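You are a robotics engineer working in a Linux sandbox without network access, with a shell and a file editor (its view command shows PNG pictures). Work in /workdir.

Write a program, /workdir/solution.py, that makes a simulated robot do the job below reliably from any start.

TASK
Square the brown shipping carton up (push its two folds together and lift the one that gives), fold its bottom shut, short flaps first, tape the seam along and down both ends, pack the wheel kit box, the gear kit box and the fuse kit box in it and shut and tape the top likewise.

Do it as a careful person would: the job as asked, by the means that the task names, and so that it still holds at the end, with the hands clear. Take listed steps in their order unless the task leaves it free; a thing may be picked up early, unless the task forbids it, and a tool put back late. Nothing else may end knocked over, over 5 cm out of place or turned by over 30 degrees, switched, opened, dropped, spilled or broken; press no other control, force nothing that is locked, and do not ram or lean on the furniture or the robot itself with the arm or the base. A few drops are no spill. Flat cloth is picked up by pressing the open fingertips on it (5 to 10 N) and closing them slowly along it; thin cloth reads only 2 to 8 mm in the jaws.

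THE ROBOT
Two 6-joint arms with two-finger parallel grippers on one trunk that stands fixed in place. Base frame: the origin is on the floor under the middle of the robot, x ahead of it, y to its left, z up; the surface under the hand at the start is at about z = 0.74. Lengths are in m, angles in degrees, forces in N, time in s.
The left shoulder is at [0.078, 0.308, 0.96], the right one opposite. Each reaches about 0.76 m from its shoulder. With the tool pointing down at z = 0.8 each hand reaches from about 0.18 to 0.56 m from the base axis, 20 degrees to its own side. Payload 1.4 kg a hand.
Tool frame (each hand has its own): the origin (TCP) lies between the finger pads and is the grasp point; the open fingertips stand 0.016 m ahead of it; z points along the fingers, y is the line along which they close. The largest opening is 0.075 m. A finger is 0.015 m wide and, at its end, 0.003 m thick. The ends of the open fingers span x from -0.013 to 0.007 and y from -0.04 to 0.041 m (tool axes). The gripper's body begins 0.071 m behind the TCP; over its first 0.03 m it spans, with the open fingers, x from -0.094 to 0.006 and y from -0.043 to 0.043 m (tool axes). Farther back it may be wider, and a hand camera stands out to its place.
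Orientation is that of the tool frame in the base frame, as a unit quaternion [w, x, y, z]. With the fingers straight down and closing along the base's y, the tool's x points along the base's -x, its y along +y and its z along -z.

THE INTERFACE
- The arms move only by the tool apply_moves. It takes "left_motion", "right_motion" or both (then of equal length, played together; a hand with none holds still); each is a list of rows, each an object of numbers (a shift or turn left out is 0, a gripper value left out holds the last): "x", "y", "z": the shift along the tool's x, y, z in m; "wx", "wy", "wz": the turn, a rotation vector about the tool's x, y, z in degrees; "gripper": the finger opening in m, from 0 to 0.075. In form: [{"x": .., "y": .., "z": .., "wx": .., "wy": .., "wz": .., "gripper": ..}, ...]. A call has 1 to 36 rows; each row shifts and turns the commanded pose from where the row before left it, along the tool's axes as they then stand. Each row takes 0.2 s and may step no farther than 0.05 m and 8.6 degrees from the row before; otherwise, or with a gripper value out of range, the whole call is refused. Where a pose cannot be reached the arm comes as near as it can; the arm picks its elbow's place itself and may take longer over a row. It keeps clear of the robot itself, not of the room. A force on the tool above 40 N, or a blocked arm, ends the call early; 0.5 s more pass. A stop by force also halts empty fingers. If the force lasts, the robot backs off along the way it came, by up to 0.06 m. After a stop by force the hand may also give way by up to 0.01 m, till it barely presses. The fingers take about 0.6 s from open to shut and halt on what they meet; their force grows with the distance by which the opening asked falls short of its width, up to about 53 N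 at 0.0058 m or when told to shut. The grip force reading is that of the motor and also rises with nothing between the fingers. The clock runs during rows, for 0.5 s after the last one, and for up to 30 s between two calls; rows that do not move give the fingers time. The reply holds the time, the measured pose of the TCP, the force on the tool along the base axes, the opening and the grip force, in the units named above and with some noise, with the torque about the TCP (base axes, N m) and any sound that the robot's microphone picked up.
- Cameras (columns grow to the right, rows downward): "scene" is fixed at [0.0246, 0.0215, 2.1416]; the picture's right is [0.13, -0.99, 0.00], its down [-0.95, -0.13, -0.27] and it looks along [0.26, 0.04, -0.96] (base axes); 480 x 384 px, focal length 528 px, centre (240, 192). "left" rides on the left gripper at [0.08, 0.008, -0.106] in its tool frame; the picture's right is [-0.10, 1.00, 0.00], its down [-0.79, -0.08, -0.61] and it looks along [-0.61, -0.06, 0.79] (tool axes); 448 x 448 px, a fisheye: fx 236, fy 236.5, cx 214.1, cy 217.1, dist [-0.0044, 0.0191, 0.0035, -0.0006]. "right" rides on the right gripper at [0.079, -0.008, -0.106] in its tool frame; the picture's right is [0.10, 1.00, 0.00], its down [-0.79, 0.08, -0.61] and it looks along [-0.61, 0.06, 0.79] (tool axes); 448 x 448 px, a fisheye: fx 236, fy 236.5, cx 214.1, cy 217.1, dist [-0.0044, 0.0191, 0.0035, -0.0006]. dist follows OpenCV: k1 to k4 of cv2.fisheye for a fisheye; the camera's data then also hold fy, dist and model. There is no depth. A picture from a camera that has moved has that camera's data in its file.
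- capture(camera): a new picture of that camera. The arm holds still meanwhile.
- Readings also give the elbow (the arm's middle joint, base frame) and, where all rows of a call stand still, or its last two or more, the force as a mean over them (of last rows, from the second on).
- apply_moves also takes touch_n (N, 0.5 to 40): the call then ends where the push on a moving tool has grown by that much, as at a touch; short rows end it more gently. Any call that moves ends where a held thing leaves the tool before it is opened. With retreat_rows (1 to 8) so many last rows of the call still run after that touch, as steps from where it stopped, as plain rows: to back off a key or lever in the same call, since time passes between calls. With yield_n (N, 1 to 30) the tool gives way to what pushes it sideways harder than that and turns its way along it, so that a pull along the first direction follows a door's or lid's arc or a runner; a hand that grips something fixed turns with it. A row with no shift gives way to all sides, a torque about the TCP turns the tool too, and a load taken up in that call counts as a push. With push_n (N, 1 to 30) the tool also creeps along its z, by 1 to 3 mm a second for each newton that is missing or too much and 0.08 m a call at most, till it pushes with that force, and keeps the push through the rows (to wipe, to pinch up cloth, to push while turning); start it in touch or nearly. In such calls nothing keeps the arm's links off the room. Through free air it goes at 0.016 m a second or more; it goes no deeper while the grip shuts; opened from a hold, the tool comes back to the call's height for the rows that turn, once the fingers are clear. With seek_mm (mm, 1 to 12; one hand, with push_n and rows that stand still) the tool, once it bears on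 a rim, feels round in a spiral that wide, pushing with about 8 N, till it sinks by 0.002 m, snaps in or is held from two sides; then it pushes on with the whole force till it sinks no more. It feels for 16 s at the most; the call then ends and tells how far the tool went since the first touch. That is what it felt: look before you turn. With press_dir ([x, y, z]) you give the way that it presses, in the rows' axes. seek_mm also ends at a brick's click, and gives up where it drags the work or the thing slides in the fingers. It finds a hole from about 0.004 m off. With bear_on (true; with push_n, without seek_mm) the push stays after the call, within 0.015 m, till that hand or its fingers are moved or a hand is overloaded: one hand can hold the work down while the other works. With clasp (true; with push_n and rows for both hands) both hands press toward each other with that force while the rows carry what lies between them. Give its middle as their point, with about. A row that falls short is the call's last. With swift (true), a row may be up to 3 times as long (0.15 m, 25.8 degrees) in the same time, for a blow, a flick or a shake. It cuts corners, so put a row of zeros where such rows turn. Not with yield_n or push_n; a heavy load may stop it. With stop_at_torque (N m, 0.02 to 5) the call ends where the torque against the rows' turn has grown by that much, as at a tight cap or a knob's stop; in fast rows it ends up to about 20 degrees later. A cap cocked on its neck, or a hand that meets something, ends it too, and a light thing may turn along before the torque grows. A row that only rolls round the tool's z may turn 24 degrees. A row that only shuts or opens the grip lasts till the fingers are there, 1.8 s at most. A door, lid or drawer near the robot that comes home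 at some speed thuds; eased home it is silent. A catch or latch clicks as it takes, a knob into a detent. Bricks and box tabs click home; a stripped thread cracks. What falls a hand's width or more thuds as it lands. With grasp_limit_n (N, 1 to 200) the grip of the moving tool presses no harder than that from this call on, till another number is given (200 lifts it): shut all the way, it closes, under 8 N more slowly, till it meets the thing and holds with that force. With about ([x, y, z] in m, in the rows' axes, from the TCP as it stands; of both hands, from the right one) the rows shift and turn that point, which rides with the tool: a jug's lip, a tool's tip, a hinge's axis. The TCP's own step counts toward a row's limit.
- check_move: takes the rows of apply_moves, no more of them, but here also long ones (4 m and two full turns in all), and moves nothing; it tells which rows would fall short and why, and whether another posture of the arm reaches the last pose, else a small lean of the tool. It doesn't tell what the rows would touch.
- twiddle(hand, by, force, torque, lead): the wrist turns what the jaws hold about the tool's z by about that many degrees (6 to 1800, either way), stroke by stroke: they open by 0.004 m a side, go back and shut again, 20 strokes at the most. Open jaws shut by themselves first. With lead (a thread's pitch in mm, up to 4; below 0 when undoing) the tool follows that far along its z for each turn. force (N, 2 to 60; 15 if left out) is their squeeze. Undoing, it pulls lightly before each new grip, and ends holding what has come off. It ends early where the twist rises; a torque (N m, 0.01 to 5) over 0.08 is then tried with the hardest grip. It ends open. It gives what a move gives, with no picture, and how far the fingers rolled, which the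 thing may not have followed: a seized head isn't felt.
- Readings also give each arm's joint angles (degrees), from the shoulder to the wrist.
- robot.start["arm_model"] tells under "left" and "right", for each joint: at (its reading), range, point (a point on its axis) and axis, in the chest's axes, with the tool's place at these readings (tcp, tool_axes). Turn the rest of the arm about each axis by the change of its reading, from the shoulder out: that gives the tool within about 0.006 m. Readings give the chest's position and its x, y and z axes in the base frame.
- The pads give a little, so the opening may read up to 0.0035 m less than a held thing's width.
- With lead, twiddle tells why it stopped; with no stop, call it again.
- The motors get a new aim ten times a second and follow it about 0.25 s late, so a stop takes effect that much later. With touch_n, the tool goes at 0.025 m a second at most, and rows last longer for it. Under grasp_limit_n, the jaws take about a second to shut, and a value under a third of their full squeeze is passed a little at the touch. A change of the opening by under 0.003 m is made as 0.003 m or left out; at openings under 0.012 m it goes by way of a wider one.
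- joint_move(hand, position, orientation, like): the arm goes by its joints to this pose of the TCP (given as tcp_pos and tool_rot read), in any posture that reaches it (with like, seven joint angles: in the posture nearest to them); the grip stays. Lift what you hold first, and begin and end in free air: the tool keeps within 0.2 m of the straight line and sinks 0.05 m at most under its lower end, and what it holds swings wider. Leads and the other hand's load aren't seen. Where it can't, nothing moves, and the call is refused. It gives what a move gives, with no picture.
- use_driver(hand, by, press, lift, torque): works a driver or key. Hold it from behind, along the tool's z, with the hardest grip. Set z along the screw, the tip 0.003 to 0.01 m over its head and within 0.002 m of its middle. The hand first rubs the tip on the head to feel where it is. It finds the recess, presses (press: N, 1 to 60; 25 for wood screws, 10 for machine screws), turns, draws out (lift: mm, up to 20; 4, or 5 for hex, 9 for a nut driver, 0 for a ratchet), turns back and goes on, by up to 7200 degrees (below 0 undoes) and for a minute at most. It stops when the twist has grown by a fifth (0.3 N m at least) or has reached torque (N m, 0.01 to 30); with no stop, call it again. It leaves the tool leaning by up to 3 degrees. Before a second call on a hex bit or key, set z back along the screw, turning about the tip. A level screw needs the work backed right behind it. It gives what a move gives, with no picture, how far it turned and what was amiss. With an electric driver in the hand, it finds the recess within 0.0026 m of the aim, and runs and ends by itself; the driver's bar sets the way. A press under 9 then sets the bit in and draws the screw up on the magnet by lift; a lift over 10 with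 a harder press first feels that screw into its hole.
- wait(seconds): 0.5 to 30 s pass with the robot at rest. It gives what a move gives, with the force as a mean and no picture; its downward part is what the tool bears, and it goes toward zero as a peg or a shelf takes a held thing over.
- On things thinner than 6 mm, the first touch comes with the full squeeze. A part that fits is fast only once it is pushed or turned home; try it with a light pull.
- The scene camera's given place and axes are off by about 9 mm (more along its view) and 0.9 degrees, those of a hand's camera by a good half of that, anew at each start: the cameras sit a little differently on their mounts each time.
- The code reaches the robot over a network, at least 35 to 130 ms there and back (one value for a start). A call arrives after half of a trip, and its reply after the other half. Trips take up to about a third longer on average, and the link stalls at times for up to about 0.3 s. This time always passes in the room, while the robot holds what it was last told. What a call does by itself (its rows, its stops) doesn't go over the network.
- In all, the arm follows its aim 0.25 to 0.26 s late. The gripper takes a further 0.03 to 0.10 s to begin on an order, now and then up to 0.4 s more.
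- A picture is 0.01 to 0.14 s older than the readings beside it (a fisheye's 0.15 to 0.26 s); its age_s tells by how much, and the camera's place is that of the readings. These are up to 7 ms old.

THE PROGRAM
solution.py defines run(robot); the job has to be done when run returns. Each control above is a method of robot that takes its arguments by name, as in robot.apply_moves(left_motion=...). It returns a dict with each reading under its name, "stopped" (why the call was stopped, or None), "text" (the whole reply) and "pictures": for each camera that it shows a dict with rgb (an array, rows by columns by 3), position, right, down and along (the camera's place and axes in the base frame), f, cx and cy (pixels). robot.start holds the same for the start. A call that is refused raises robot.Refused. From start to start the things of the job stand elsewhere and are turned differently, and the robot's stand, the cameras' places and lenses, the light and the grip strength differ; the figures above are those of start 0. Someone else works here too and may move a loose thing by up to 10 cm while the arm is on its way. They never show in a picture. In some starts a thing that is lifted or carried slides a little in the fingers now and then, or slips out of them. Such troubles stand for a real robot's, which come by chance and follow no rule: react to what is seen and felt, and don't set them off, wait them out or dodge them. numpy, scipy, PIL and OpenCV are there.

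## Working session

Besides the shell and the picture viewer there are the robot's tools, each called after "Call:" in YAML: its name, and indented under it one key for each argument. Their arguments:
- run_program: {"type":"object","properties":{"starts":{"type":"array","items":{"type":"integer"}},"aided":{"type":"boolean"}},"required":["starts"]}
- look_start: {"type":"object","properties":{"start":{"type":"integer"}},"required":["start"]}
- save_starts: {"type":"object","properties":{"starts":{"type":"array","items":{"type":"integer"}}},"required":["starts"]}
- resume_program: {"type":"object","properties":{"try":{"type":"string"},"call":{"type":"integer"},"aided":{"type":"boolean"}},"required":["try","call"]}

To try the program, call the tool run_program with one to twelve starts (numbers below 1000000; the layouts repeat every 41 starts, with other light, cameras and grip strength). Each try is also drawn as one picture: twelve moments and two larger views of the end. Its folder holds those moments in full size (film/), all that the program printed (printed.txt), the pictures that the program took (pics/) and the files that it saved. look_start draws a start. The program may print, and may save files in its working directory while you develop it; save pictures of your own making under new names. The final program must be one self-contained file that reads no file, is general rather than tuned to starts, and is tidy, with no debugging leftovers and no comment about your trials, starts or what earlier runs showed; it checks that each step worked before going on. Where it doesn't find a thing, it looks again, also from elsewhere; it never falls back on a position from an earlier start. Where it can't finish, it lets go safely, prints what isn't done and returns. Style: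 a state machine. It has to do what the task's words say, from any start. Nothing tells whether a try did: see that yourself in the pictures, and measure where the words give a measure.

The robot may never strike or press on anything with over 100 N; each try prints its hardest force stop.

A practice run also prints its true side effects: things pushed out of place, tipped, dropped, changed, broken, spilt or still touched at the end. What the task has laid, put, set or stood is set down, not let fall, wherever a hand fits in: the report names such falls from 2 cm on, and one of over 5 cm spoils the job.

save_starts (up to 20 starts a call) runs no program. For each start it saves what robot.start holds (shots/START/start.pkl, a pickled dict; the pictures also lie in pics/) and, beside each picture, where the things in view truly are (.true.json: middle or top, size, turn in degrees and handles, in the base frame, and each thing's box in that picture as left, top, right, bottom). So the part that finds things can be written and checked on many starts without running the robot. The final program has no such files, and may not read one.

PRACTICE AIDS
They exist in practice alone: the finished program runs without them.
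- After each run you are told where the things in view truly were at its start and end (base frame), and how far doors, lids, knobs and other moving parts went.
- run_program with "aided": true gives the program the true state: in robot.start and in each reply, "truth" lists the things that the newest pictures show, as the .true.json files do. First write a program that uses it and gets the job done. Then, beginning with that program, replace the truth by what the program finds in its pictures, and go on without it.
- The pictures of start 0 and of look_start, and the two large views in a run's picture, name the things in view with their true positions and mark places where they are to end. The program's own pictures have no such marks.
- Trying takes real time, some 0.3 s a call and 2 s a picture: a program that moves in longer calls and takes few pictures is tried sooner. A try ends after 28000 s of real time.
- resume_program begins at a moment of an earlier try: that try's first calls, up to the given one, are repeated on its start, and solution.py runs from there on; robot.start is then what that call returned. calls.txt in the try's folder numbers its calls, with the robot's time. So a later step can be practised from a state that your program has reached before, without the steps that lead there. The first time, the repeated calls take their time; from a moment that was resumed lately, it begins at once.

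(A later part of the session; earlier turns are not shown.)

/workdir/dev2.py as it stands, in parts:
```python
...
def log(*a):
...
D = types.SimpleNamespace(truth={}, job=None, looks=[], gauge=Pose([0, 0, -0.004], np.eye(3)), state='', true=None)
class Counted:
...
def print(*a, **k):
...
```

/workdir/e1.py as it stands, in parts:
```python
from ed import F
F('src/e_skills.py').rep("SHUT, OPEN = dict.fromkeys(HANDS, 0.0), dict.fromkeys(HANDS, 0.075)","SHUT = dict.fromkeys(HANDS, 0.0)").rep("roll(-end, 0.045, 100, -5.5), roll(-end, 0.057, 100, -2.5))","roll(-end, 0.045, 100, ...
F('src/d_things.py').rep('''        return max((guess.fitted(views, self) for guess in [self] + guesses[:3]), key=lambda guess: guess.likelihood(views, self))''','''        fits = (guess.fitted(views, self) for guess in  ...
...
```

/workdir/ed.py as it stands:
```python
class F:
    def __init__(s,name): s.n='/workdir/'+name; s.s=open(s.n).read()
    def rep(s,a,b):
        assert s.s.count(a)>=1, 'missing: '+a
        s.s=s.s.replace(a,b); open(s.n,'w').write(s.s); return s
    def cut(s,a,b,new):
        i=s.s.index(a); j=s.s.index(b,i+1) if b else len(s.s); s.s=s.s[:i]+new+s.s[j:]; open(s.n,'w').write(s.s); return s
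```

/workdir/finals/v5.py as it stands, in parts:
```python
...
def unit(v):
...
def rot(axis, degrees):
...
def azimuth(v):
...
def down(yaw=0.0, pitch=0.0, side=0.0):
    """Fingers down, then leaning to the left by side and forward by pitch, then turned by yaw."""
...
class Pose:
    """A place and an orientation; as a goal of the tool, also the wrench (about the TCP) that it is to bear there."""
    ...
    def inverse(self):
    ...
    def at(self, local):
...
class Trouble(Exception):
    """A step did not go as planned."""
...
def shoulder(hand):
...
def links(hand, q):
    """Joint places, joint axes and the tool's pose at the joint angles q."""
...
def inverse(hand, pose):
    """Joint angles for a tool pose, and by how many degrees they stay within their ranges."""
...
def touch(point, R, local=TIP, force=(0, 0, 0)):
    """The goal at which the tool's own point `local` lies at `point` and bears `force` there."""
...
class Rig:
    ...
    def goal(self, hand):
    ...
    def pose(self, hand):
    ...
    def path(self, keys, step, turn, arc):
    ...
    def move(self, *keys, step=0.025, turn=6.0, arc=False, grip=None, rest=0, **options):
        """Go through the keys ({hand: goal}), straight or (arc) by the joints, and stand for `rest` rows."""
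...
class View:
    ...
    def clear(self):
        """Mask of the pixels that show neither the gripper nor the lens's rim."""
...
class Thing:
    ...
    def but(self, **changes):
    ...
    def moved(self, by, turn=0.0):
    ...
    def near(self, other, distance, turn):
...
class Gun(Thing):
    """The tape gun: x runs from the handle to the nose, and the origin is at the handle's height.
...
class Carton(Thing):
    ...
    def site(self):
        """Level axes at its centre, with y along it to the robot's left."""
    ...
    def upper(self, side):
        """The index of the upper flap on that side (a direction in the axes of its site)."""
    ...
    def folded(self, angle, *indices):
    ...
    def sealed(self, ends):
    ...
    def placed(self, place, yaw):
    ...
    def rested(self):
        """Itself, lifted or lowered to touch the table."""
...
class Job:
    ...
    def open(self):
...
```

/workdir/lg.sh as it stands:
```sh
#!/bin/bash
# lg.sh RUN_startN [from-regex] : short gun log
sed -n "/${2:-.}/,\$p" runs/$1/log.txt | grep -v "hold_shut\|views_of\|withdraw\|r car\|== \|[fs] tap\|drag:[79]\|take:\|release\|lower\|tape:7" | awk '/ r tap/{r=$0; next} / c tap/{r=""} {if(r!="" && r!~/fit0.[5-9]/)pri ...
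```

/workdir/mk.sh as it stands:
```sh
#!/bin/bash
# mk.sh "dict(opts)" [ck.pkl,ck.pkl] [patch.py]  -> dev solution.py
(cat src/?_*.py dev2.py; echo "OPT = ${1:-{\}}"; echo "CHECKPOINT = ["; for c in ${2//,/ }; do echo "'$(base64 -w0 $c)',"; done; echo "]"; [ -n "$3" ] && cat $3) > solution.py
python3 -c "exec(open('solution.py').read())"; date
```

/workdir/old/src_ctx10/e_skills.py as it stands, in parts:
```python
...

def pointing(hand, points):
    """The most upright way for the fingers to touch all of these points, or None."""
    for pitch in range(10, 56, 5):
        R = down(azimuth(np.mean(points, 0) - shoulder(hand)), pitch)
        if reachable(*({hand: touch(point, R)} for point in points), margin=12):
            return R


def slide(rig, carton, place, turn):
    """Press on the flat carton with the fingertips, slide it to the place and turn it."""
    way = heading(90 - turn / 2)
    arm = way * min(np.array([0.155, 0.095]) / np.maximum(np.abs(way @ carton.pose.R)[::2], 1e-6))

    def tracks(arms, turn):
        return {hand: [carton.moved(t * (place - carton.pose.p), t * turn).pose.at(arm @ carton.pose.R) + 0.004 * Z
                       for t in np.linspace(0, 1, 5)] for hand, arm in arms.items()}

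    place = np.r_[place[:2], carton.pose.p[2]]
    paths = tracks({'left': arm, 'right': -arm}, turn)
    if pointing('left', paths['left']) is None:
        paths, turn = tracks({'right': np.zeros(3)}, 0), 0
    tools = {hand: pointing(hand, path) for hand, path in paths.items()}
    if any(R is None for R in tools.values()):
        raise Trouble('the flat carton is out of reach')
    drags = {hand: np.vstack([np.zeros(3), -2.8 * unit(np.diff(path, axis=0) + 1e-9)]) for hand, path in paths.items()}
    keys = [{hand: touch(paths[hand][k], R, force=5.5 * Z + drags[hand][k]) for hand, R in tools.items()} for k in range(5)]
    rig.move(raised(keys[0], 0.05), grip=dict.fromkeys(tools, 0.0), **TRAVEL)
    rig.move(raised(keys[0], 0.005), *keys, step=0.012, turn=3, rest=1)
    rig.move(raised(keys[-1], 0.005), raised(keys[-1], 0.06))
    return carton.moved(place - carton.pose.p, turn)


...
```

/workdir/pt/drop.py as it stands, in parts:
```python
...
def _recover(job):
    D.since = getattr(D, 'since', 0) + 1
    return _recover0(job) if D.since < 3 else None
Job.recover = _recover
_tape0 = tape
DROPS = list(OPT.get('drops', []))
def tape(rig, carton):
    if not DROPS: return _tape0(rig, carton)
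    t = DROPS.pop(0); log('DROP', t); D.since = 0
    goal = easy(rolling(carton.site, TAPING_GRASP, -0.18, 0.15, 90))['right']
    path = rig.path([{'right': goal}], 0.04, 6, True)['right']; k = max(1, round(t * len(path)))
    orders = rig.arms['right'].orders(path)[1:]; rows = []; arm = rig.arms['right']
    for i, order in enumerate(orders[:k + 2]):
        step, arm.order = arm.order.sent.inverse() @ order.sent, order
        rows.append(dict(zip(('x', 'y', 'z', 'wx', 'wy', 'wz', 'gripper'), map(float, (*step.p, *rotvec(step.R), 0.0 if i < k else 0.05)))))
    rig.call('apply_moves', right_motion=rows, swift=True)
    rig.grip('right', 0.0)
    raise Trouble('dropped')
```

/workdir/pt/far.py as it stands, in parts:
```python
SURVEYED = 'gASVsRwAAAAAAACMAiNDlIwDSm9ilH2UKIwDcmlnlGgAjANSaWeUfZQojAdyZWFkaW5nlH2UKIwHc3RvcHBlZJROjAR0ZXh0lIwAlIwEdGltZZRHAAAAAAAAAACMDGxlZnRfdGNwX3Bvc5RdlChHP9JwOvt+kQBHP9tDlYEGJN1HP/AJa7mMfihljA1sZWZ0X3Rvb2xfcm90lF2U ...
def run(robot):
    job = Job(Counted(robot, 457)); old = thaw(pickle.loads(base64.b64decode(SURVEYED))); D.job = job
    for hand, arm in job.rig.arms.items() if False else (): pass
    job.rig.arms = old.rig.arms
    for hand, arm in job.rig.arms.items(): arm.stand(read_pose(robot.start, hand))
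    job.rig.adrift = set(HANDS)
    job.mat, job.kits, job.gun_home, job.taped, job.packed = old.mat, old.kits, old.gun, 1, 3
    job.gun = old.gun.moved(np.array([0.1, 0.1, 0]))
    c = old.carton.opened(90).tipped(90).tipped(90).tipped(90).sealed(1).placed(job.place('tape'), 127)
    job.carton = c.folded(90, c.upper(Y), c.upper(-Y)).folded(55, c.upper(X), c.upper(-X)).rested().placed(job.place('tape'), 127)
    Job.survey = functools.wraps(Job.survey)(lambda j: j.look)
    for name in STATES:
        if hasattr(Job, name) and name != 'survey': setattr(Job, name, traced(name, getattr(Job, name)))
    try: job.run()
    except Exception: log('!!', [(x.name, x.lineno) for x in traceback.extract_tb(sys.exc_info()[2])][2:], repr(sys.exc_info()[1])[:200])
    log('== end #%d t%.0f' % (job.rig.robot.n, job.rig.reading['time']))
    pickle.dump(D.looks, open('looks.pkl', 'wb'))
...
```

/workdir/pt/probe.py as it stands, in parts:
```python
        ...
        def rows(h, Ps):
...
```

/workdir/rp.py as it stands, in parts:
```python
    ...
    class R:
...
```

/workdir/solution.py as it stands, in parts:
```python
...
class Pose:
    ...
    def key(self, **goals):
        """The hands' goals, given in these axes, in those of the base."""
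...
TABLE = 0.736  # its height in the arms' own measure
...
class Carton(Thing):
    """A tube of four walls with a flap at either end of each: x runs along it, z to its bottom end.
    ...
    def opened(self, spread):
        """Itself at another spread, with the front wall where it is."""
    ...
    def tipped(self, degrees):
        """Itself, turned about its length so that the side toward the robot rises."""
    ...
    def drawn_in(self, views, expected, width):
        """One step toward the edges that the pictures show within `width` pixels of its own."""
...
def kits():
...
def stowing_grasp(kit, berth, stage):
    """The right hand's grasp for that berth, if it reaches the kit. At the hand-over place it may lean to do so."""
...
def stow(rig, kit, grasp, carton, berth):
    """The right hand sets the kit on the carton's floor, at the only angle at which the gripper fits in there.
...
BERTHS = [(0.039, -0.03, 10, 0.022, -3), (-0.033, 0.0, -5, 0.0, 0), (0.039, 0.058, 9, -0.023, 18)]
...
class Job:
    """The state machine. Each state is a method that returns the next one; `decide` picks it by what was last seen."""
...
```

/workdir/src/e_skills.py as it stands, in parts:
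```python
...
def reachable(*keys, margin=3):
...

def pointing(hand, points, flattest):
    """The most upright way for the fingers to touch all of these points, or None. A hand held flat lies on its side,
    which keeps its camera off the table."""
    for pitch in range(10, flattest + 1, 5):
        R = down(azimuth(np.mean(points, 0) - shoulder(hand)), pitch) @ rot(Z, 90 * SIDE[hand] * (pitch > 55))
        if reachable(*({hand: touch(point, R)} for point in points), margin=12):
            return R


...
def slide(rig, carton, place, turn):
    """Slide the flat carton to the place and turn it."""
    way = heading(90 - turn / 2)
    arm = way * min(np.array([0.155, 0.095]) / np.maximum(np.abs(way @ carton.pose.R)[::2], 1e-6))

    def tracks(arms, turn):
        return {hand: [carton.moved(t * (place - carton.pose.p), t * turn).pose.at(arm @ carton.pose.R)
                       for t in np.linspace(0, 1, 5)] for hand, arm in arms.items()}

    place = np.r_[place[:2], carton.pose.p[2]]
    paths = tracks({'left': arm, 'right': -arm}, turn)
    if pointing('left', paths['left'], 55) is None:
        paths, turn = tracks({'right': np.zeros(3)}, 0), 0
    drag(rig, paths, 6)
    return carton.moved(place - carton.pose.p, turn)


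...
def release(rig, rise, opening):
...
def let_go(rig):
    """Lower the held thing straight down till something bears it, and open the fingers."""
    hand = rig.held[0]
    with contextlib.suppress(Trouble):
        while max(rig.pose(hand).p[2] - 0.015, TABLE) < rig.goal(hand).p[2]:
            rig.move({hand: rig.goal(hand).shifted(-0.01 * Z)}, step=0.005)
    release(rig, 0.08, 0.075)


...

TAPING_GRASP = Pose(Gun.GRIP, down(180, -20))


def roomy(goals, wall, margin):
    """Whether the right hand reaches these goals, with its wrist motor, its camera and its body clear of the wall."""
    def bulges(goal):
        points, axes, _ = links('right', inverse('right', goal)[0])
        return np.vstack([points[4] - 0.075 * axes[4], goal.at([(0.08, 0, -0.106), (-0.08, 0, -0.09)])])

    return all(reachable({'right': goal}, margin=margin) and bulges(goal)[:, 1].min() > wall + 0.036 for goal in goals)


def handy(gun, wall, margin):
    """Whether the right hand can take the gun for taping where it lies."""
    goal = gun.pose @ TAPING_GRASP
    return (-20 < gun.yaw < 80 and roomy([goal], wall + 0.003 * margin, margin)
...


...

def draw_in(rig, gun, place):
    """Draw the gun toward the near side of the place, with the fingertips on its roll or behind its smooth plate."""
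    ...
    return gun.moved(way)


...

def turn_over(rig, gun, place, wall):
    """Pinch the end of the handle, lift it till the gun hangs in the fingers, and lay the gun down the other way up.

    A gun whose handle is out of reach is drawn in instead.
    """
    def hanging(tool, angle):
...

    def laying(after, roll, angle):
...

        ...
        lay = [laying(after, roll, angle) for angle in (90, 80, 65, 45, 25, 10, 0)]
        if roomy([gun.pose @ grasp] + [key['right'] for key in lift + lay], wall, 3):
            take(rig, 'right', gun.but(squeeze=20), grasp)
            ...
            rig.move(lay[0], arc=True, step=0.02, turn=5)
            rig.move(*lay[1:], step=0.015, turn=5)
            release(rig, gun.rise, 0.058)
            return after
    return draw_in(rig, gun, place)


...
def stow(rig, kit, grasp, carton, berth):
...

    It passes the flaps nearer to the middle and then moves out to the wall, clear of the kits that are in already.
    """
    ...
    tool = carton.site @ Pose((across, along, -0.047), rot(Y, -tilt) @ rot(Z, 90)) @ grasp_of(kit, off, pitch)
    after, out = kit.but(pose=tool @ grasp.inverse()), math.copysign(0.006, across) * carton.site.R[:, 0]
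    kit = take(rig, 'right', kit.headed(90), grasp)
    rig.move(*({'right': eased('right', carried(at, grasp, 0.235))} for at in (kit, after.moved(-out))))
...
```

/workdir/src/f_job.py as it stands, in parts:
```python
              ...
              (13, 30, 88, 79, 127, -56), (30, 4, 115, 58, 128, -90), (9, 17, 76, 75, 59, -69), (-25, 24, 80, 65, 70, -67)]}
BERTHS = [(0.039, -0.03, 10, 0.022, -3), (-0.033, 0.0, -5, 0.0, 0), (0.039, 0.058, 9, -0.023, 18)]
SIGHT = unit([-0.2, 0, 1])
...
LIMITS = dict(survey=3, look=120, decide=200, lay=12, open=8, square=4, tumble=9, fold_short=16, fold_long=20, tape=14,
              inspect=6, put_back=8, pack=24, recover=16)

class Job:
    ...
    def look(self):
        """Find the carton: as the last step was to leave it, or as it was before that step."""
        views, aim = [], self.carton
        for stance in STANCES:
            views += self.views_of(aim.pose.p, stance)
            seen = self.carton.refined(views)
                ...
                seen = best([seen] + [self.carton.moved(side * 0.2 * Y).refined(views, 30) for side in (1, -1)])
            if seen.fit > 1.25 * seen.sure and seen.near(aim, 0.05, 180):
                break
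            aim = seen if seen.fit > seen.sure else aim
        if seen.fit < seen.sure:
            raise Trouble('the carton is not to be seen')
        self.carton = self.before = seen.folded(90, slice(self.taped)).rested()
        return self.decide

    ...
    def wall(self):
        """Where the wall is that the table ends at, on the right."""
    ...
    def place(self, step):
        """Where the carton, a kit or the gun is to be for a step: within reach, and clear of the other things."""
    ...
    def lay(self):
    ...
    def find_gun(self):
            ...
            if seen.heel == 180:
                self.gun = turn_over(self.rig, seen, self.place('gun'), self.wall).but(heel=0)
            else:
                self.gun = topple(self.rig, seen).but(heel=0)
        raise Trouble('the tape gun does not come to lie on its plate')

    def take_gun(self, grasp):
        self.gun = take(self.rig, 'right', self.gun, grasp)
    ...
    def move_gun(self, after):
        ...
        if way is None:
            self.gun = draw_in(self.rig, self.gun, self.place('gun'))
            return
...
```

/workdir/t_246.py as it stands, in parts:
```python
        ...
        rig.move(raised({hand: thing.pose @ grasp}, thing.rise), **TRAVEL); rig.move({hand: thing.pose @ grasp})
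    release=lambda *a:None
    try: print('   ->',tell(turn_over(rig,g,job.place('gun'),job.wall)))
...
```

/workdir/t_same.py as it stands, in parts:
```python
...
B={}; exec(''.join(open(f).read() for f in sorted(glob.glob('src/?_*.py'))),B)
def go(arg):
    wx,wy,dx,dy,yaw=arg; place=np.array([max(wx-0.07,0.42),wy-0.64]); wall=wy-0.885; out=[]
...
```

```bash
cd /workdir; export OMP_NUM_THREADS=1; cp -r src /tmp/src_v5; python - <<'E'
from ed import F
e=F('src/e_skills.py')
e.cut('def pointing(hand','    pulls = ','''def pointing(hand, points):
    """The most upright way for the fingers to touch all of these points, or None."""
    tools = (down(azimuth(np.mean(points, 0) - shoulder(hand)), pitch) for pitch in range(10, 56, 5))
    return next((R for R in tools if reachable(*({hand: touch(point, R)} for point in points), margin=12)), None)


def drag(rig, paths, tools, press):
    """Press the shut fingertips on the first point of their path and draw them along it."""
    if any(R is None for R in tools.values()):
        raise Trouble('the fingertips cannot get there')
''')
e.rep("if pointing('left', paths['left'], 55) is None:","if pointing('left', paths['left']) is None:")
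e.rep("    drag(rig, paths, 6)\n","    drag(rig, paths, {hand: pointing(hand, path) for hand, path in paths.items()}, 6)\n")
e.cut('def roomy(','def handy(gun','''def roomy(goals, wall, margin):
    """Whether the right hand reaches these goals, with its elbow, its wrist motor and all its corners clear of the wall."""
    def clearance(goal):
        points, axes, _ = links('right', inverse('right', goal)[0])
        motors = np.array([points[2], points[4] - 0.075 * axes[4]])
        return min(motors[:, 1].min() - 0.036, goal.at(HAND_CORNERS)[:, 1].min() - 0.01) - wall

    return all(reachable({'right': goal}, margin=margin) and clearance(goal) > 0 for goal in goals)


''')
e.rep("TAPING_GRASP = Pose(Gun.GRIP, down(180, -20))\n","""TAPING_GRASP = Pose(Gun.GRIP, down(180, -20))
HAND_CORNERS = [(x, side * y, z) for x, y, z in ((0, 0.04, 0.016), (0, 0.064, -0.068), (-0.07, 0.053, -0.055),
                                                 (-0.09, 0.043, -0.09), (0.09, 0.015, -0.112)) for side in (1, -1)]
""")
e.cut('def draw_in(','def turn_over(','''def nudge(rig, path, press, wall):
    """Drag the right fingertips along the path. A hand held flat lies on its side, which keeps its camera off the table."""
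    tools = (down(azimuth(np.mean(path, 0) - shoulder('right')) + turn, pitch) @ rot(Z, -90 * (pitch > 55))
             for turn in (0, 30, 60) for pitch in range(10, 81, 5))
    tool = next((R for R in tools if roomy((touch(point, R) for point in path), wall + 0.005, 12)), None)
    drag(rig, {'right': path}, {'right': tool}, press)


def draw_in(rig, gun, place, wall):
    """Draw the gun toward the near side of the place, with the fingertips on its roll (beside the plate, if that is up)."""
    spot, behind = (gun.pose.at((Gun.ROLL[0], -0.046, 0.012)), 0.005) if gun.heel else (gun.pose.at(Gun.ROLL), 0.025)
    way = np.clip(np.r_[place - gun.pose.at(Gun.ROLL)[:2], 0] - 0.06 * X, -0.12, 0.12)
    nudge(rig, [spot - behind * unit(way + 1e-9) + t * way for t in np.linspace(0, 1, 5)], 5.5, wall)
    return gun.moved(way)


def topple(rig, gun, wall):
    """Tip the gun that stands on an edge over by the top of its roll, on to its plate."""
    side = gun.heel / 90
    edge, top = np.array([Gun.ROLL[0], 0.029 * side, -0.029]), (0, -0.02 * side, 0.11)
    nudge(rig, [gun.pose.at(edge + rot(X, -side * angle) @ top) for angle in np.linspace(0, 48, 5)], 5, wall)
    return gun.moved(0.075 * side * gun.pose.R[:, 1])


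''')
e.rep("for key in lift + lay], wall, 3):","for key in lift + lay], wall + 0.005, 3):")
e.rep("""            rig.move(*lay[1:], step=0.015, turn=5)
            release(rig, gun.rise, 0.058)
            return after
    return draw_in(rig, gun, place)""","""            with contextlib.suppress(Trouble):
                rig.move(*lay[1:], step=0.015, turn=5)
            let_go(rig)
            return after
    return draw_in(rig, gun, place, wall)""")
e.rep("""    after, out = kit.but(pose=tool @ grasp.inverse()), math.copysign(0.006, across) * carton.site.R[:, 0]
""","""    after, out = kit.but(pose=tool @ grasp.inverse()), carton.site.R @ (np.sign((across, along, 0)) * (0.006, 0.004, 0))
""").rep("then moves out to the wall, clear","then moves out to the walls, clear")
j=F('src/f_job.py')
j.rep("BERTHS = [(0.039, -0.03, 10, 0.022, -3), (-0.033, 0.0, -5, 0.0, 0), (0.039, 0.058, 9, -0.023, 18)]","BERTHS = [(0.039, -0.033, 10, 0.025, -3), (-0.033, 0.0, -5, 0.0, 0), (0.039, 0.061, 9, -0.026, 18)]")
j.rep("topple(self.rig, seen)","topple(self.rig, seen, self.wall)").rep("draw_in(self.rig, self.gun, self.place('gun'))","draw_in(self.rig, self.gun, self.place('gun'), self.wall)")
j.rep("""            if seen.fit > 1.25 * seen.sure and seen.near(aim, 0.05, 180):
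                break
            aim = seen if seen.fit > seen.sure else aim
""","""            if seen.fit > 1.25 * seen.sure and seen.near(aim, 0.05, 180):
                break
            if aim is not self.carton and seen.fit < seen.sure and seen.near(aim, 0.01, 4):
                seen = aim
            aim = seen if seen.fit > seen.sure else aim
""")
j.rep('''"""Find the carton: as the last step was to leave it, or as it was before that step."""''','''"""Find the carton: as the last step was to leave it, or as it was before that step.

        A faint sight of it counts if the look from elsewhere puts it at the same place.
        """''')
E
sed -i 's/^def go(arg):/def go(arg):/' t_same.py; timeout 500 python t_same.py 2>&1 | tail -40 | cut -c1-150; sed -i 's/release=lambda \*a:None/let_go=lambda *a:None/' t_246.py; python t_246.py
```

```text
108 6
(0.375, 0.135, 0, -0.74, 25) 
   [([0.17, 0.0, -0.98], [0.409, -0.53], 25), ([0.17, 0.0, -0.98], [0.375, -0.605], 25)] 
   [([0.17, 0.0, -0.98], [0.397, -0.555], 20), ([0.17, 0.0, -0.98], [0.375, -0.605], 25)]
(0.375, 0.185, 0, -0.74, 25) 
   [([0.17, 0.0, -0.98], [0.409, -0.48], 25), ([0.17, 0.0, -0.98], [0.375, -0.555], 25)] 
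   [([0.17, 0.0, -0.98], [0.397, -0.505], 20), ([0.17, 0.0, -0.98], [0.375, -0.555], 25)]
(0.475, 0.135, 0.08, -0.74, 25) 
   [([0.64, 0.0, -0.77], [0.454, -0.53], 25), ([0.64, 0.0, -0.77], [0.555, -0.605], 25)] 
   [None, ([0.26, 0.0, -0.97], [0.525, -0.582], 25)]
(0.575, 0.135, 0, -0.74, 25) 
   [([0.71, 0.0, -0.71], [0.522, -0.53], 35), ([0.71, 0.0, -0.71], [0.575, -0.605], 25)] 
   [None, ([0.57, 0.0, -0.82], [0.559, -0.582], 28)]
(0.575, 0.135, 0.08, -0.74, 25) 
   [([0.77, 0.0, -0.64], [0.542, -0.53], 35), ([0.77, 0.0, -0.64], [0.655, -0.605], 25)] 
   [None, ([0.71, 0.0, -0.71], [0.593, -0.564], 30)]
(0.575, 0.185, 0.08, -0.74, 25) 
   [([0.77, 0.0, -0.64], [0.542, -0.48], 40), ([0.77, 0.0, -0.64], [0.655, -0.555], 25)] 
   [None, ([0.71, 0.0, -0.71], [0.621, -0.532], 30)]
mat [0.424 0.136 0.744] wall -0.7494999999999992 gun [0.442 -0.563 0.765] y29 place [ 0.42   -0.5045]
565_right [0.466 -0.638 0.765] y38 heel180 0.52 handle end [0.336 -0.719 0.765] nose [0.544 -0.512 0.765]
     drag [0.520 -0.650 0.841] (34, 3) (34, 3)
     drag [0.400 -0.547 0.791] (34, 3) (137, 3)
     drag [0.400 -0.547 0.851] (137, 3) (137, 3)
   -> [0.346 -0.535 0.765] y38 heel180
574_right [0.449 -0.627 0.765] y40 heel180 0.57 handle end [0.322 -0.712 0.765] nose [0.523 -0.498 0.765]
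     drag [0.505 -0.637 0.842] (42, 3) (42, 3)
     drag [0.395 -0.546 0.792] (42, 3) (133, 3)
     drag [0.395 -0.546 0.852] (133, 3) (133, 3)
   -> [0.338 -0.536 0.765] y40 heel180
584_right [0.431 -0.615 0.765] y44 heel180 0.56 handle end [0.309 -0.707 0.765] nose [0.498 -0.482 0.765]
     drag [0.489 -0.623 0.842] (53, 3) (53, 3)
     drag [0.398 -0.545 0.792] (53, 3) (130, 3)
     drag [0.398 -0.545 0.852] (130, 3) (130, 3)
   -> [0.340 -0.537 0.765] y44 heel180
608_right [0.380 -0.646 0.765] y41 heel180 0.54 handle end [0.254 -0.733 0.765] nose [0.453 -0.516 0.765]
     drag [0.437 -0.658 0.842] (6, 28) (6, 28)
     drag [0.395 -0.549 0.792] (6, 28) (120, 5)
     drag [0.395 -0.549 0.852] (120, 5) (120, 5)
   -> [0.339 -0.536 0.765] y41 heel180
618_right [0.381 -0.645 0.765] y41 heel180 0.57 handle end [0.255 -0.732 0.765] nose [0.454 -0.515 0.765]
     drag [0.438 -0.657 0.842] (7, 28) (7, 28)
     drag [0.395 -0.549 0.792] (7, 28) (120, 5)
     drag [0.395 -0.549 0.852] (120, 5) (120, 5)
   -> [0.339 -0.536 0.765] y41 heel180
```

```bash
cd /workdir; export OMP_NUM_THREADS=1; python - <<'E'
import base64
s=open('pt/far.py').read(); s=s[s.index('def run(robot)'):]
s=s.replace('Counted(robot, 457)','Counted(robot, 510)').replace('old.gun, 1, 3','old.gun, 2, 3').replace('np.array([0.1, 0.1, 0])','np.array([0.02, -0.05, 0])')
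s=s.replace("    job.carton = c.folded(90, c.upper(Y), c.upper(-Y)).folded(55, c.upper(X), c.upper(-X)).rested().placed(job.place('tape'), 127)","    job.carton = c.sealed(2).rested().placed(job.place('tape'), 130)")
s=s.replace("    try: job.run()\n","    try:\n        job.run(); log('PHASE2'); job.taped = 1; job.tries.clear(); job.run()\n")
d=open('pt/drop.py').read().replace("if not DROPS: return _tape0(rig, carton)","if not DROPS: raise KeyError('done')").replace("if D.since < 3","if D.since < 4")
open('pt/wall.py','w').write("SURVEYED = '%s'\n"%base64.b64encode(open('runs/094_start246/surveyed.pkl','rb').read()).decode()+s+d)
E
./mk.sh "dict(drops=[0.12,0.3,0.45],inhand='turn_over')" "" pt/wall.py; (timeout 1500 python dry2.py all > /tmp/dry.txt 2>&1 &)
```

```text
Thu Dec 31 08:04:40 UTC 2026
```

Call:
resume_program:
  try: "094_start246"
  call: 510
  aided: true

```text
start 246: the program ran to its end; ended at 1811 s after 253 calls; force stops 0; side effects: order gun on the floor; order carton back top is still touched; order carton front top is still touched; picture: runs/096_start246/film.png
truly, at the start (base frame, m): brown shipping carton middle [0.444, -0.206, 0.742], turned -105.0 degrees; wheel kit box middle [0.425, 0.135, 0.765], turned -90.0 degrees; brown shipping carton inside top [0.401, -0.195, 0.818], turned -105.0 degrees; gear kit box middle [0.517, 0.135, 0.768], turned -90.0 degrees; fuse kit box middle [0.337, 0.135, 0.762], turned -90.0 degrees; oak board middle [0.35, 0.39, 0.865], turned -90.0 degrees; battery lead middle [0.444, 0.573, 0.854], turned -90.0 degrees; battery lead middle [0.48, 0.573, 0.854], turned -90.0 degrees; brown shipping carton back wall middle [0.406, -0.351, 0.751], turned to 178.0 degrees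 (shut 90.0, open 0.0); sanding block middle [0.51, 0.35, 0.865], turned -90.0 degrees; brown shipping carton back bottom flap middle [0.32, -0.328, 0.751], turned to 0.0 degrees (shut 90.0, open 0.0); brown shipping carton back top flap middle [0.492, -0.374, 0.751], turned to 0.0 degrees (shut 90.0, open 0.0); brown shipping carton front bottom flap middle [0.359, -0.183, 0.742], turned to 0.0 degrees (shut 90.0, open 0.0); brown shipping carton left wall middle [0.453, -0.172, 0.748], turned to 2.0 degrees (shut 90.0, open 0.0); brown shipping carton left bottom flap middle [0.371, -0.15, 0.748], turned to 0.0 degrees (shut 90.0, open 0.0); brown shipping carton front top flap middle [0.53, -0.229, 0.742], turned to 0.0 degrees (shut 90.0, open 0.0)
truly, at the end (base frame, m): brown shipping carton middle [0.504, -0.098, 0.792], turned -48.0 degrees; brown shipping carton left top flap middle [0.399, -0.096, 0.839], turned to 90.1 degrees (shut 90.0, open 0.0); brown shipping carton left wall middle [0.373, -0.068, 0.792], turned to 89.0 degrees (shut 90.0, open 0.0); brown shipping carton back top flap middle [0.42, -0.177, 0.843], turned to 90.3 degrees (shut 90.0, open 0.0); brown shipping carton front top flap middle [0.476, -0.123, 0.843], turned to 90.3 degrees (shut 90.0, open 0.0); brown shipping carton back wall middle [0.392, -0.203, 0.792], turned to 91.0 degrees (shut 90.0, open 0.0); brown shipping carton right top flap middle [0.497, -0.205, 0.839], turned to 90.0 degrees (shut 90.0, open 0.0); brown shipping carton right wall middle [0.523, -0.233, 0.792], turned to 89.0 degrees (shut 90.0, open 0.0); order board middle [0.425, 0.135, 0.744], turned -90.0 degrees; carton leaflet middle [0.698, -0.027, 0.873], turned -87.0 degrees
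truly, parts that move: brown shipping carton back wall turns from 90 (shut) to 0 (open) degrees: 178 at the start, 45 to 178 on the way, 91 at the end; brown shipping carton back bottom flap turns from 90 (shut) to 0 (open) degrees: 0 at the start, -4.5 to 90.5 on the way, 90 at the end; brown shipping carton back top flap turns from 90 (shut) to 0 (open) degrees: 0 at the start, -1.8 to 90.3 on the way, 90.3 at the end; brown shipping carton front bottom flap turns from 90 (shut) to 0 (open) degrees: 0 at the start, -1.9 to 90.5 on the way, 90 at the end; brown shipping carton left wall turns from 90 (shut) to 0 (open) degrees: 2 at the start, 2 to 135 on the way, 89 at the end; brown shipping carton left bottom flap turns from 90 (shut) to 0 (open) degrees: 0 at the start, 0 to 162.7 on the way, 89.7 at the end; brown shipping carton front top flap turns from 90 (shut) to 0 (open) degrees: 0 at the start, -3.3 to 90.3 on the way, 90.3 at the end; brown shipping carton left top flap turns from 90 (shut) to 0 (open) degrees: 0 at the start, -0.9 to 146.2 on the way, 90.1 at the end
tape: dropped
tape: dropped
tape: dropped
tape: the tape gun does not come to lie ready
tape: the tape gun is not to be seen
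tape: the tape gun is not to be seen
```

```bash
cd /workdir; cat /tmp/dry.txt | tail -15 | cut -c1-200; ./lg.sh 096_start246 | grep -v "drag:[468]" | awk 'length>0' | cut -c1-105 | head -150
```

```text
  File "src/d_things.py", line 237, in redness
    colours = np.vstack([np.ones((1, 3))] + [view.colours(spots[view.shows(spots)]) for view in views])
                                             ^^^^^^^^^^^^
AttributeError: 'NoneType' object has no attribute 'colours'
"""

The above exception was the direct cause of the following exception:

Traceback (most recent call last):
  File "/workdir/dry2.py", line 97, in <module>
    for n,W,t,bad in multiprocessing.Pool(2).imap(one,N):
                     ~~~~~~~~~~~~~~~~~~~~~~~~~~~~^^^^^^^
AttributeError: 'NoneType' object has no attribute 'colours'
  c tap [0.465 -0.638 0.763] y40 heel180 tilt176 e[2 3] -2 fit0.59 HEEL180
  c tap [0.351 -0.559 0.763] y67 heel180 tilt176 e[1 2] -1 fit0.55 HEEL180
  c tap [0.351 -0.559 0.763] y67 heel180 tilt176 e[-3 3] -1 fit0.43 HEEL180
  . #528 turn_over:20 r p[0.281 -0.668 1.052] e[-2 1 5] er[-1 0 -1] F[-7 6 -11] ff[0 0 -4] g22
   inhand turn_over:20 [-104 -1 -136] tilt 103/3
  . #530 turn_over:21 r p[0.564 -0.520 1.052] e[-7 1 3] er[0 1 -1] F[-12 6 -11] ff[0 0 -4] g22
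   inhand turn_over:21 [-110 4 -127] tilt 87/14
   >> #532 stopped in row 32 (right hand): the held thing left the tool; the commanded pose is now the me
  . #532 turn_over:23 r p[0.346 -0.558 0.774] e[46 -36 24] er[-9 -9 4] F[0 1 0] ff[0 0 -2] g25
  . #533 let_go:5 r p[0.357 -0.566 0.775] e[7 -5 7] er[-1 -2 0] F[-1 2 7] ff[0 0 0] g0
  . #534 let_go:5 r p[0.365 -0.574 0.775] e[15 -13 17] er[-3 -3 0] F[-2 1 11] ff[0 0 0] g0
  c tap [0.302 -0.598 0.763] y-164 heel180 tilt176 e[-2 -2] 2 fit0.54 HEEL180
  c tap [0.302 -0.598 0.763] y-164 heel180 tilt176 e[-6 6] -2 fit0.48 HEEL180
  . #545 turn_over:20 r p[0.424 -0.570 1.041] e[-1 7 -5] er[2 0 1] F[0 1 -9] ff[1 -1 -4] g22
   inhand turn_over:20 [-91 1 -133] tilt 98/13
  . #547 turn_over:21 r p[0.560 -0.517 1.051] e[-10 4 2] er[0 1 1] F[-8 4 -9] ff[0 0 -4] g22
   inhand turn_over:21 [-105 2 -127] tilt 77/29
  . #549 turn_over:23 r p[0.303 -0.529 0.751] e[3 -7 1] er[-1 -1 0] F[-1 -1 3] ff[0 0 -2] g22
   inhand turn_over:23 [-253 4 -20] tilt 3/6
  . #551 let_go:5 r p[0.303 -0.528 0.746] e[3 -7 6] er[-1 -1 0] F[-3 -1 6] ff[0 0 -2] g22
  . #552 let_go:5 r p[0.303 -0.528 0.737] e[3 -7 7] er[-1 -1 0] F[-2 -1 9] ff[0 0 -2] g22
  . #553 let_go:5 r p[0.303 -0.529 0.736] e[2 -7 16] er[-1 -1 0] F[-6 0 20] ff[0 0 -2] g22
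  c tap [0.425 -0.515 0.765] y1 e[-7 1] -1 fit0.59
  . #564 move_gun:8 r p[0.412 -0.601 0.766] e[3 0 5] er[-1 -1 0] F[-7 7 -3] ff[0 0 -4] g22
PHASE2
  c tap [0.445 -0.565 0.765] y30 e[-7 0] -1 fit0.61
  . #590 move_gun:8 r p[0.397 -0.581 0.758] e[-4 2 -4] er[1 1 1] F[7 -6 -7] ff[0 0 -4] g22
  c tap [0.441 -0.551 0.765] y23 e[-4 1] 0 fit0.71
DROP 0.12
   >> #604 thud
!! tape: dropped
  c tap [0.443 -0.488 0.765] y22 e[-4 0] -0 fit0.72
DROP 0.3
   >> #622 thud
!! tape: dropped
  c tap ?[0.663 -0.366 0.765] y-99 fit0.22
  c tap ?[0.656 -0.438 0.765] y69 heel180 fit0.35 HEEL180
  c tap [0.555 -0.495 0.763] y69 heel180 tilt176 e[-2 4] -2 fit0.66 HEEL180
  c tap [0.555 -0.495 0.763] y69 heel180 tilt176 e[0 4] -2 fit0.57 HEEL180
  . #645 turn_over:20 r p[0.474 -0.598 1.034] e[-14 2 -11] er[1 4 -1] F[1 0 -7] ff[1 -1 -4] g22
   inhand turn_over:20 [-93 -2 -130] tilt 103/20
  . #647 turn_over:21 r p[0.564 -0.523 1.040] e[-7 -1 -8] er[1 2 -1] F[9 -6 2] ff[0 0 -4] g22
   inhand turn_over:21 [-98 6 -128] tilt 79/28
  . #649 turn_over:23 r p[0.301 -0.531 0.753] e[1 -10 3] er[-2 -1 0] F[-1 -2 3] ff[0 0 -2] g22
   inhand turn_over:23 [-253 4 -21] tilt 3/5
  . #651 let_go:5 r p[0.301 -0.531 0.746] e[0 -9 6] er[-2 -1 0] F[-1 -3 5] ff[0 0 -2] g22
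  . #652 let_go:5 r p[0.301 -0.531 0.738] e[0 -10 8] er[-2 0 0] F[-2 -2 7] ff[0 0 -2] g22
  . #653 let_go:5 r p[0.300 -0.531 0.736] e[0 -10 16] er[-2 0 0] F[-5 0 15] ff[0 0 -2] g22
  c tap [0.421 -0.519 0.765] y1 e[-6 2] -1 fit0.59
  . #664 move_gun:8 r p[0.382 -0.554 0.767] e[-1 -1 5] er[-1 0 0] F[-6 6 -3] ff[0 0 -4] g22
  c tap [0.420 -0.520 0.765] y26 e[-4 1] 0 fit0.74
DROP 0.45
   >> #678 thud
!! tape: dropped
  c tap ?[0.730 -0.511 0.765] y163 fit0.47
  c tap ?[0.711 -0.544 0.765] y102 fit0.59
  c tap ?[0.713 -0.546 0.765] y102 fit0.59
  c tap ?[0.714 -0.546 0.765] y103 fit0.58
  c tap ?[0.717 -0.547 0.765] y105 fit0.58
  c tap [0.734 -0.550 0.765] y109 e[-16 3] -3 fit0.59
  c tap [0.734 -0.550 0.765] y109 e[-16 3] -2 fit0.57
!! tape: the tape gun does not come to lie ready
  c tap ?[0.716 -0.545 0.765] y107 fit0.54
  c tap [0.736 -0.549 0.765] y112 e[-15 2] -3 fit0.58
  c tap [0.738 -0.548 0.765] y113 e[-16 2] -3 fit0.58
   >> #743 thud, thud
  c tap ?[0.683 -0.580 0.765] y-105 fit0.23
  c tap ?[0.717 -0.492 0.765] y74 heel180 fit0.23 HEEL180
  c tap ?[0.611 -0.609 0.765] y-133 heel-90 fit0.14 HEEL-90
!! tape: the tape gun is not to be seen
  c tap ?[0.679 -0.578 0.765] y-105 fit0.22
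  c tap ?[0.715 -0.491 0.765] y74 heel180 fit0.20 HEEL180
  c tap ?[0.603 -0.637 0.765] y-131 heel-90 fit0.12 HEEL-90
!! tape: the tape gun is not to be seen
```

```bash
cd /workdir; export OMP_NUM_THREADS=1; python - <<'E'
from ed import F
e=F('src/e_skills.py')
e.rep("    A gun whose handle is out of reach is drawn in instead.\n","    None if the handle is out of reach.\n")
e.rep("            return after\n    return draw_in(rig, gun, place, wall)\n","            return after\n")
j=F('src/f_job.py')
j.rep("self.gun = turn_over(self.rig, seen, self.place('gun'), self.wall).but(heel=0)","self.gun = (turn_over(self.rig, seen, self.place('gun'), self.wall) or self.drawn_in(seen)).but(heel=0)")
j.rep("self.gun = draw_in(self.rig, self.gun, self.place('gun'), self.wall)","self.gun = self.drawn_in(self.gun)")
j.rep("    def take_gun(self, grasp):",'''    def drawn_in(self, gun):
        """Only a few tries, since a gun that does not follow the fingertips may be worked over the table's edge."""
        self.tries['draw_in'] += 1
        if self.tries['draw_in'] > LIMITS['draw_in']:
            raise Trouble('the tape gun does not come within reach')
        return draw_in(self.rig, gun, self.place('gun'), self.wall)

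    def take_gun(self, grasp):''')
j.rep("inspect=6, put_back=8, pack=24, recover=16)","inspect=6, put_back=8, pack=24, recover=16, draw_in=4)")
s=open('dry2.py').read(); i=s.index('def one'); open('dry2.py','w').write(s[:i]+'Gun.swung=lambda s,v:s\n'+s[i:])
E
cat src/?_*.py > solution.py; cp solution.py finals/v6.py; python -c "exec(open('solution.py').read())"; python -m pyflakes solution.py 2>&1 | head; awk '{ if (length($0)>128) print FNR": "length($0) }' solution.py
timeout 200 python -u dry2.py all 2>&1 | cut -c1-170 | tail -24
```

```text
python3.13: No module named pyflakes
```

```bash
cd /workdir; export OMP_NUM_THREADS=1; pkill -f dry2.py; tail -6 dry2.py | cut -c1-200; cat > t_stow.py <<'E'
import glob,itertools,numpy as np
WS=[(0.375,0.235),(0.375,0.285),(0.425,0.135),(0.425,0.185),(0.425,0.235),(0.425,0.285),(0.475,0.085),(0.475,0.135),(0.475,0.185),(0.475,0.235),(0.475,0.285),(0.525,0.085),(0.525,0.135),(0.525,0.185),(0.525,0.235),(0.575,0.135)]
for name in ('v5','v6'):
    M={}; exec(open('finals/%s.py'%name).read(),M); globals().update({k:v for k,v in M.items() if not k.startswith('__')}); rows=[]
    for W in WS:
        job=Job.__new__(Job); job.mat=np.array([*W,0.744]); job.gun=Gun().moved(np.array([W[0],W[1]-0.71,0])); row=[]
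        job.carton=Carton().opened(90).tipped(90).tipped(90).tipped(90).sealed(1); job.packed=0; job.carton=job.carton.placed(job.place('pack'),90).rested()
        for k,kit in enumerate(kits()):
            job.packed=k; stage=job.place('stage'); kit=kit.but(pose=Pose((*stage,TABLE),rot(Z,-90))); g=stowing_grasp(kit,BERTHS[k],stage); m=[]
            if g is None: row.append('none'); continue
            class R:
                def move(s,*keys,**o): m.extend(inverse('right',key['right'])[1] for key in keys)
            M.update(take=lambda r,h,t,g:t,lower=lambda r,t:(m.append(inverse('right',t.pose@g)[1]),1)[1])
            try: stow(R(),kit,g,job.carton,BERTHS[k])
            except Trouble: pass
            row.append('%.0f'%min(m))
        rows.append('/'.join(row))
    print(name,' '.join(rows))
E
python t_stow.py; cmp solution.py finals/v6.py && echo v6
```

```text
        secs.append(t)
        for k,v in bad.items(): ALL[k].append((v[0],n,v[1]))
    print('secs',min(secs),max(secs))
    for k,L in ALL.items():
        if len(sys.argv)>2 and not re.match(sys.argv[2],k[0]): continue
        L.sort(); print('%-24s %-9s n=%d '%(*k,len(L)),' '.join('s%d:%.0f%s'%(n,v,e) for v,n,e in L[:4]))
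v5 9/7/14 9/6/13 8/7/17 6/8/18 9/7/14 9/6/13 8/6/17 8/6/17 10/8/17 8/7/13 9/6/11 8/7/12 8/7/12 11/6/11 8/5/11 7/6/8
v6 9/7/14 9/6/6 8/7/17 5/8/18 9/7/14 9/6/6 7/6/17 7/6/17 9/8/17 8/7/13 9/6/12 8/7/13 8/7/13 10/6/11 8/5/11 7/6/8
v6
```

```bash
cd /workdir && cmp solution.py finals/v6.py && echo same && python -c "import ast;ast.parse(open('solution.py').read())" && wc -l solution.py && ls
```

```text
same
1770 solution.py
build.sh
camlib.py
check.py
check2.py
cl.py
core.py
cr.py
data.py
dev.py
dev2.py
dry.py
dry2.py
e1.py
ed.py
ends.sh
exp
finals
geo.py
geo2.py
geo3.py
gl.sh
insp.py
insp_076.pkl
insp_077.pkl
insp_all.pkl
insp_lib.py
kin.py
last.sh
lg.sh
lg2.sh
lib.py
lib0.py
lib1.py
mk.sh
mkck.py
mkinsp.py
mkinsp2.py
old
pics
pt
rl.sh
rp.py
runs
shots
show.py
sm.sh
solution.py
src
start0
starts.py
sum.sh
t_246.py
t_254.py
t_259.py
t_anchor.py
t_any.py
t_ba.py
t_brace.py
t_cal.py
t_cal2.py
t_camerr.py
t_car.py
t_clasp.py
t_design.py
t_edge.py
t_find.py
t_fit.py
t_flip.py
t_gauge.py
t_gun.py
t_gunfit.py
t_hand.py
t_hand2.py
t_hist.py
t_hov.py
t_in.py
t_kit.py
t_lag.py
t_lay.py
t_reach.py
t_red.py
t_red2.py
t_red3.py
t_same.py
t_scan.py
t_see.py
t_self.py
t_shift.py
t_stance.py
t_stand.py
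t_stand2.py
t_stiff.py
t_stow.py
t_strip.py
t_strip2.py
t_strip3.py
t_strip4.py
t_sur.py
t_table.py
t_tape.py
t_tape2.py
t_tape3.py
t_tape4.py
t_tape5.py
t_z.py
tools_view.py
v
vp.sh
zoom.py
```

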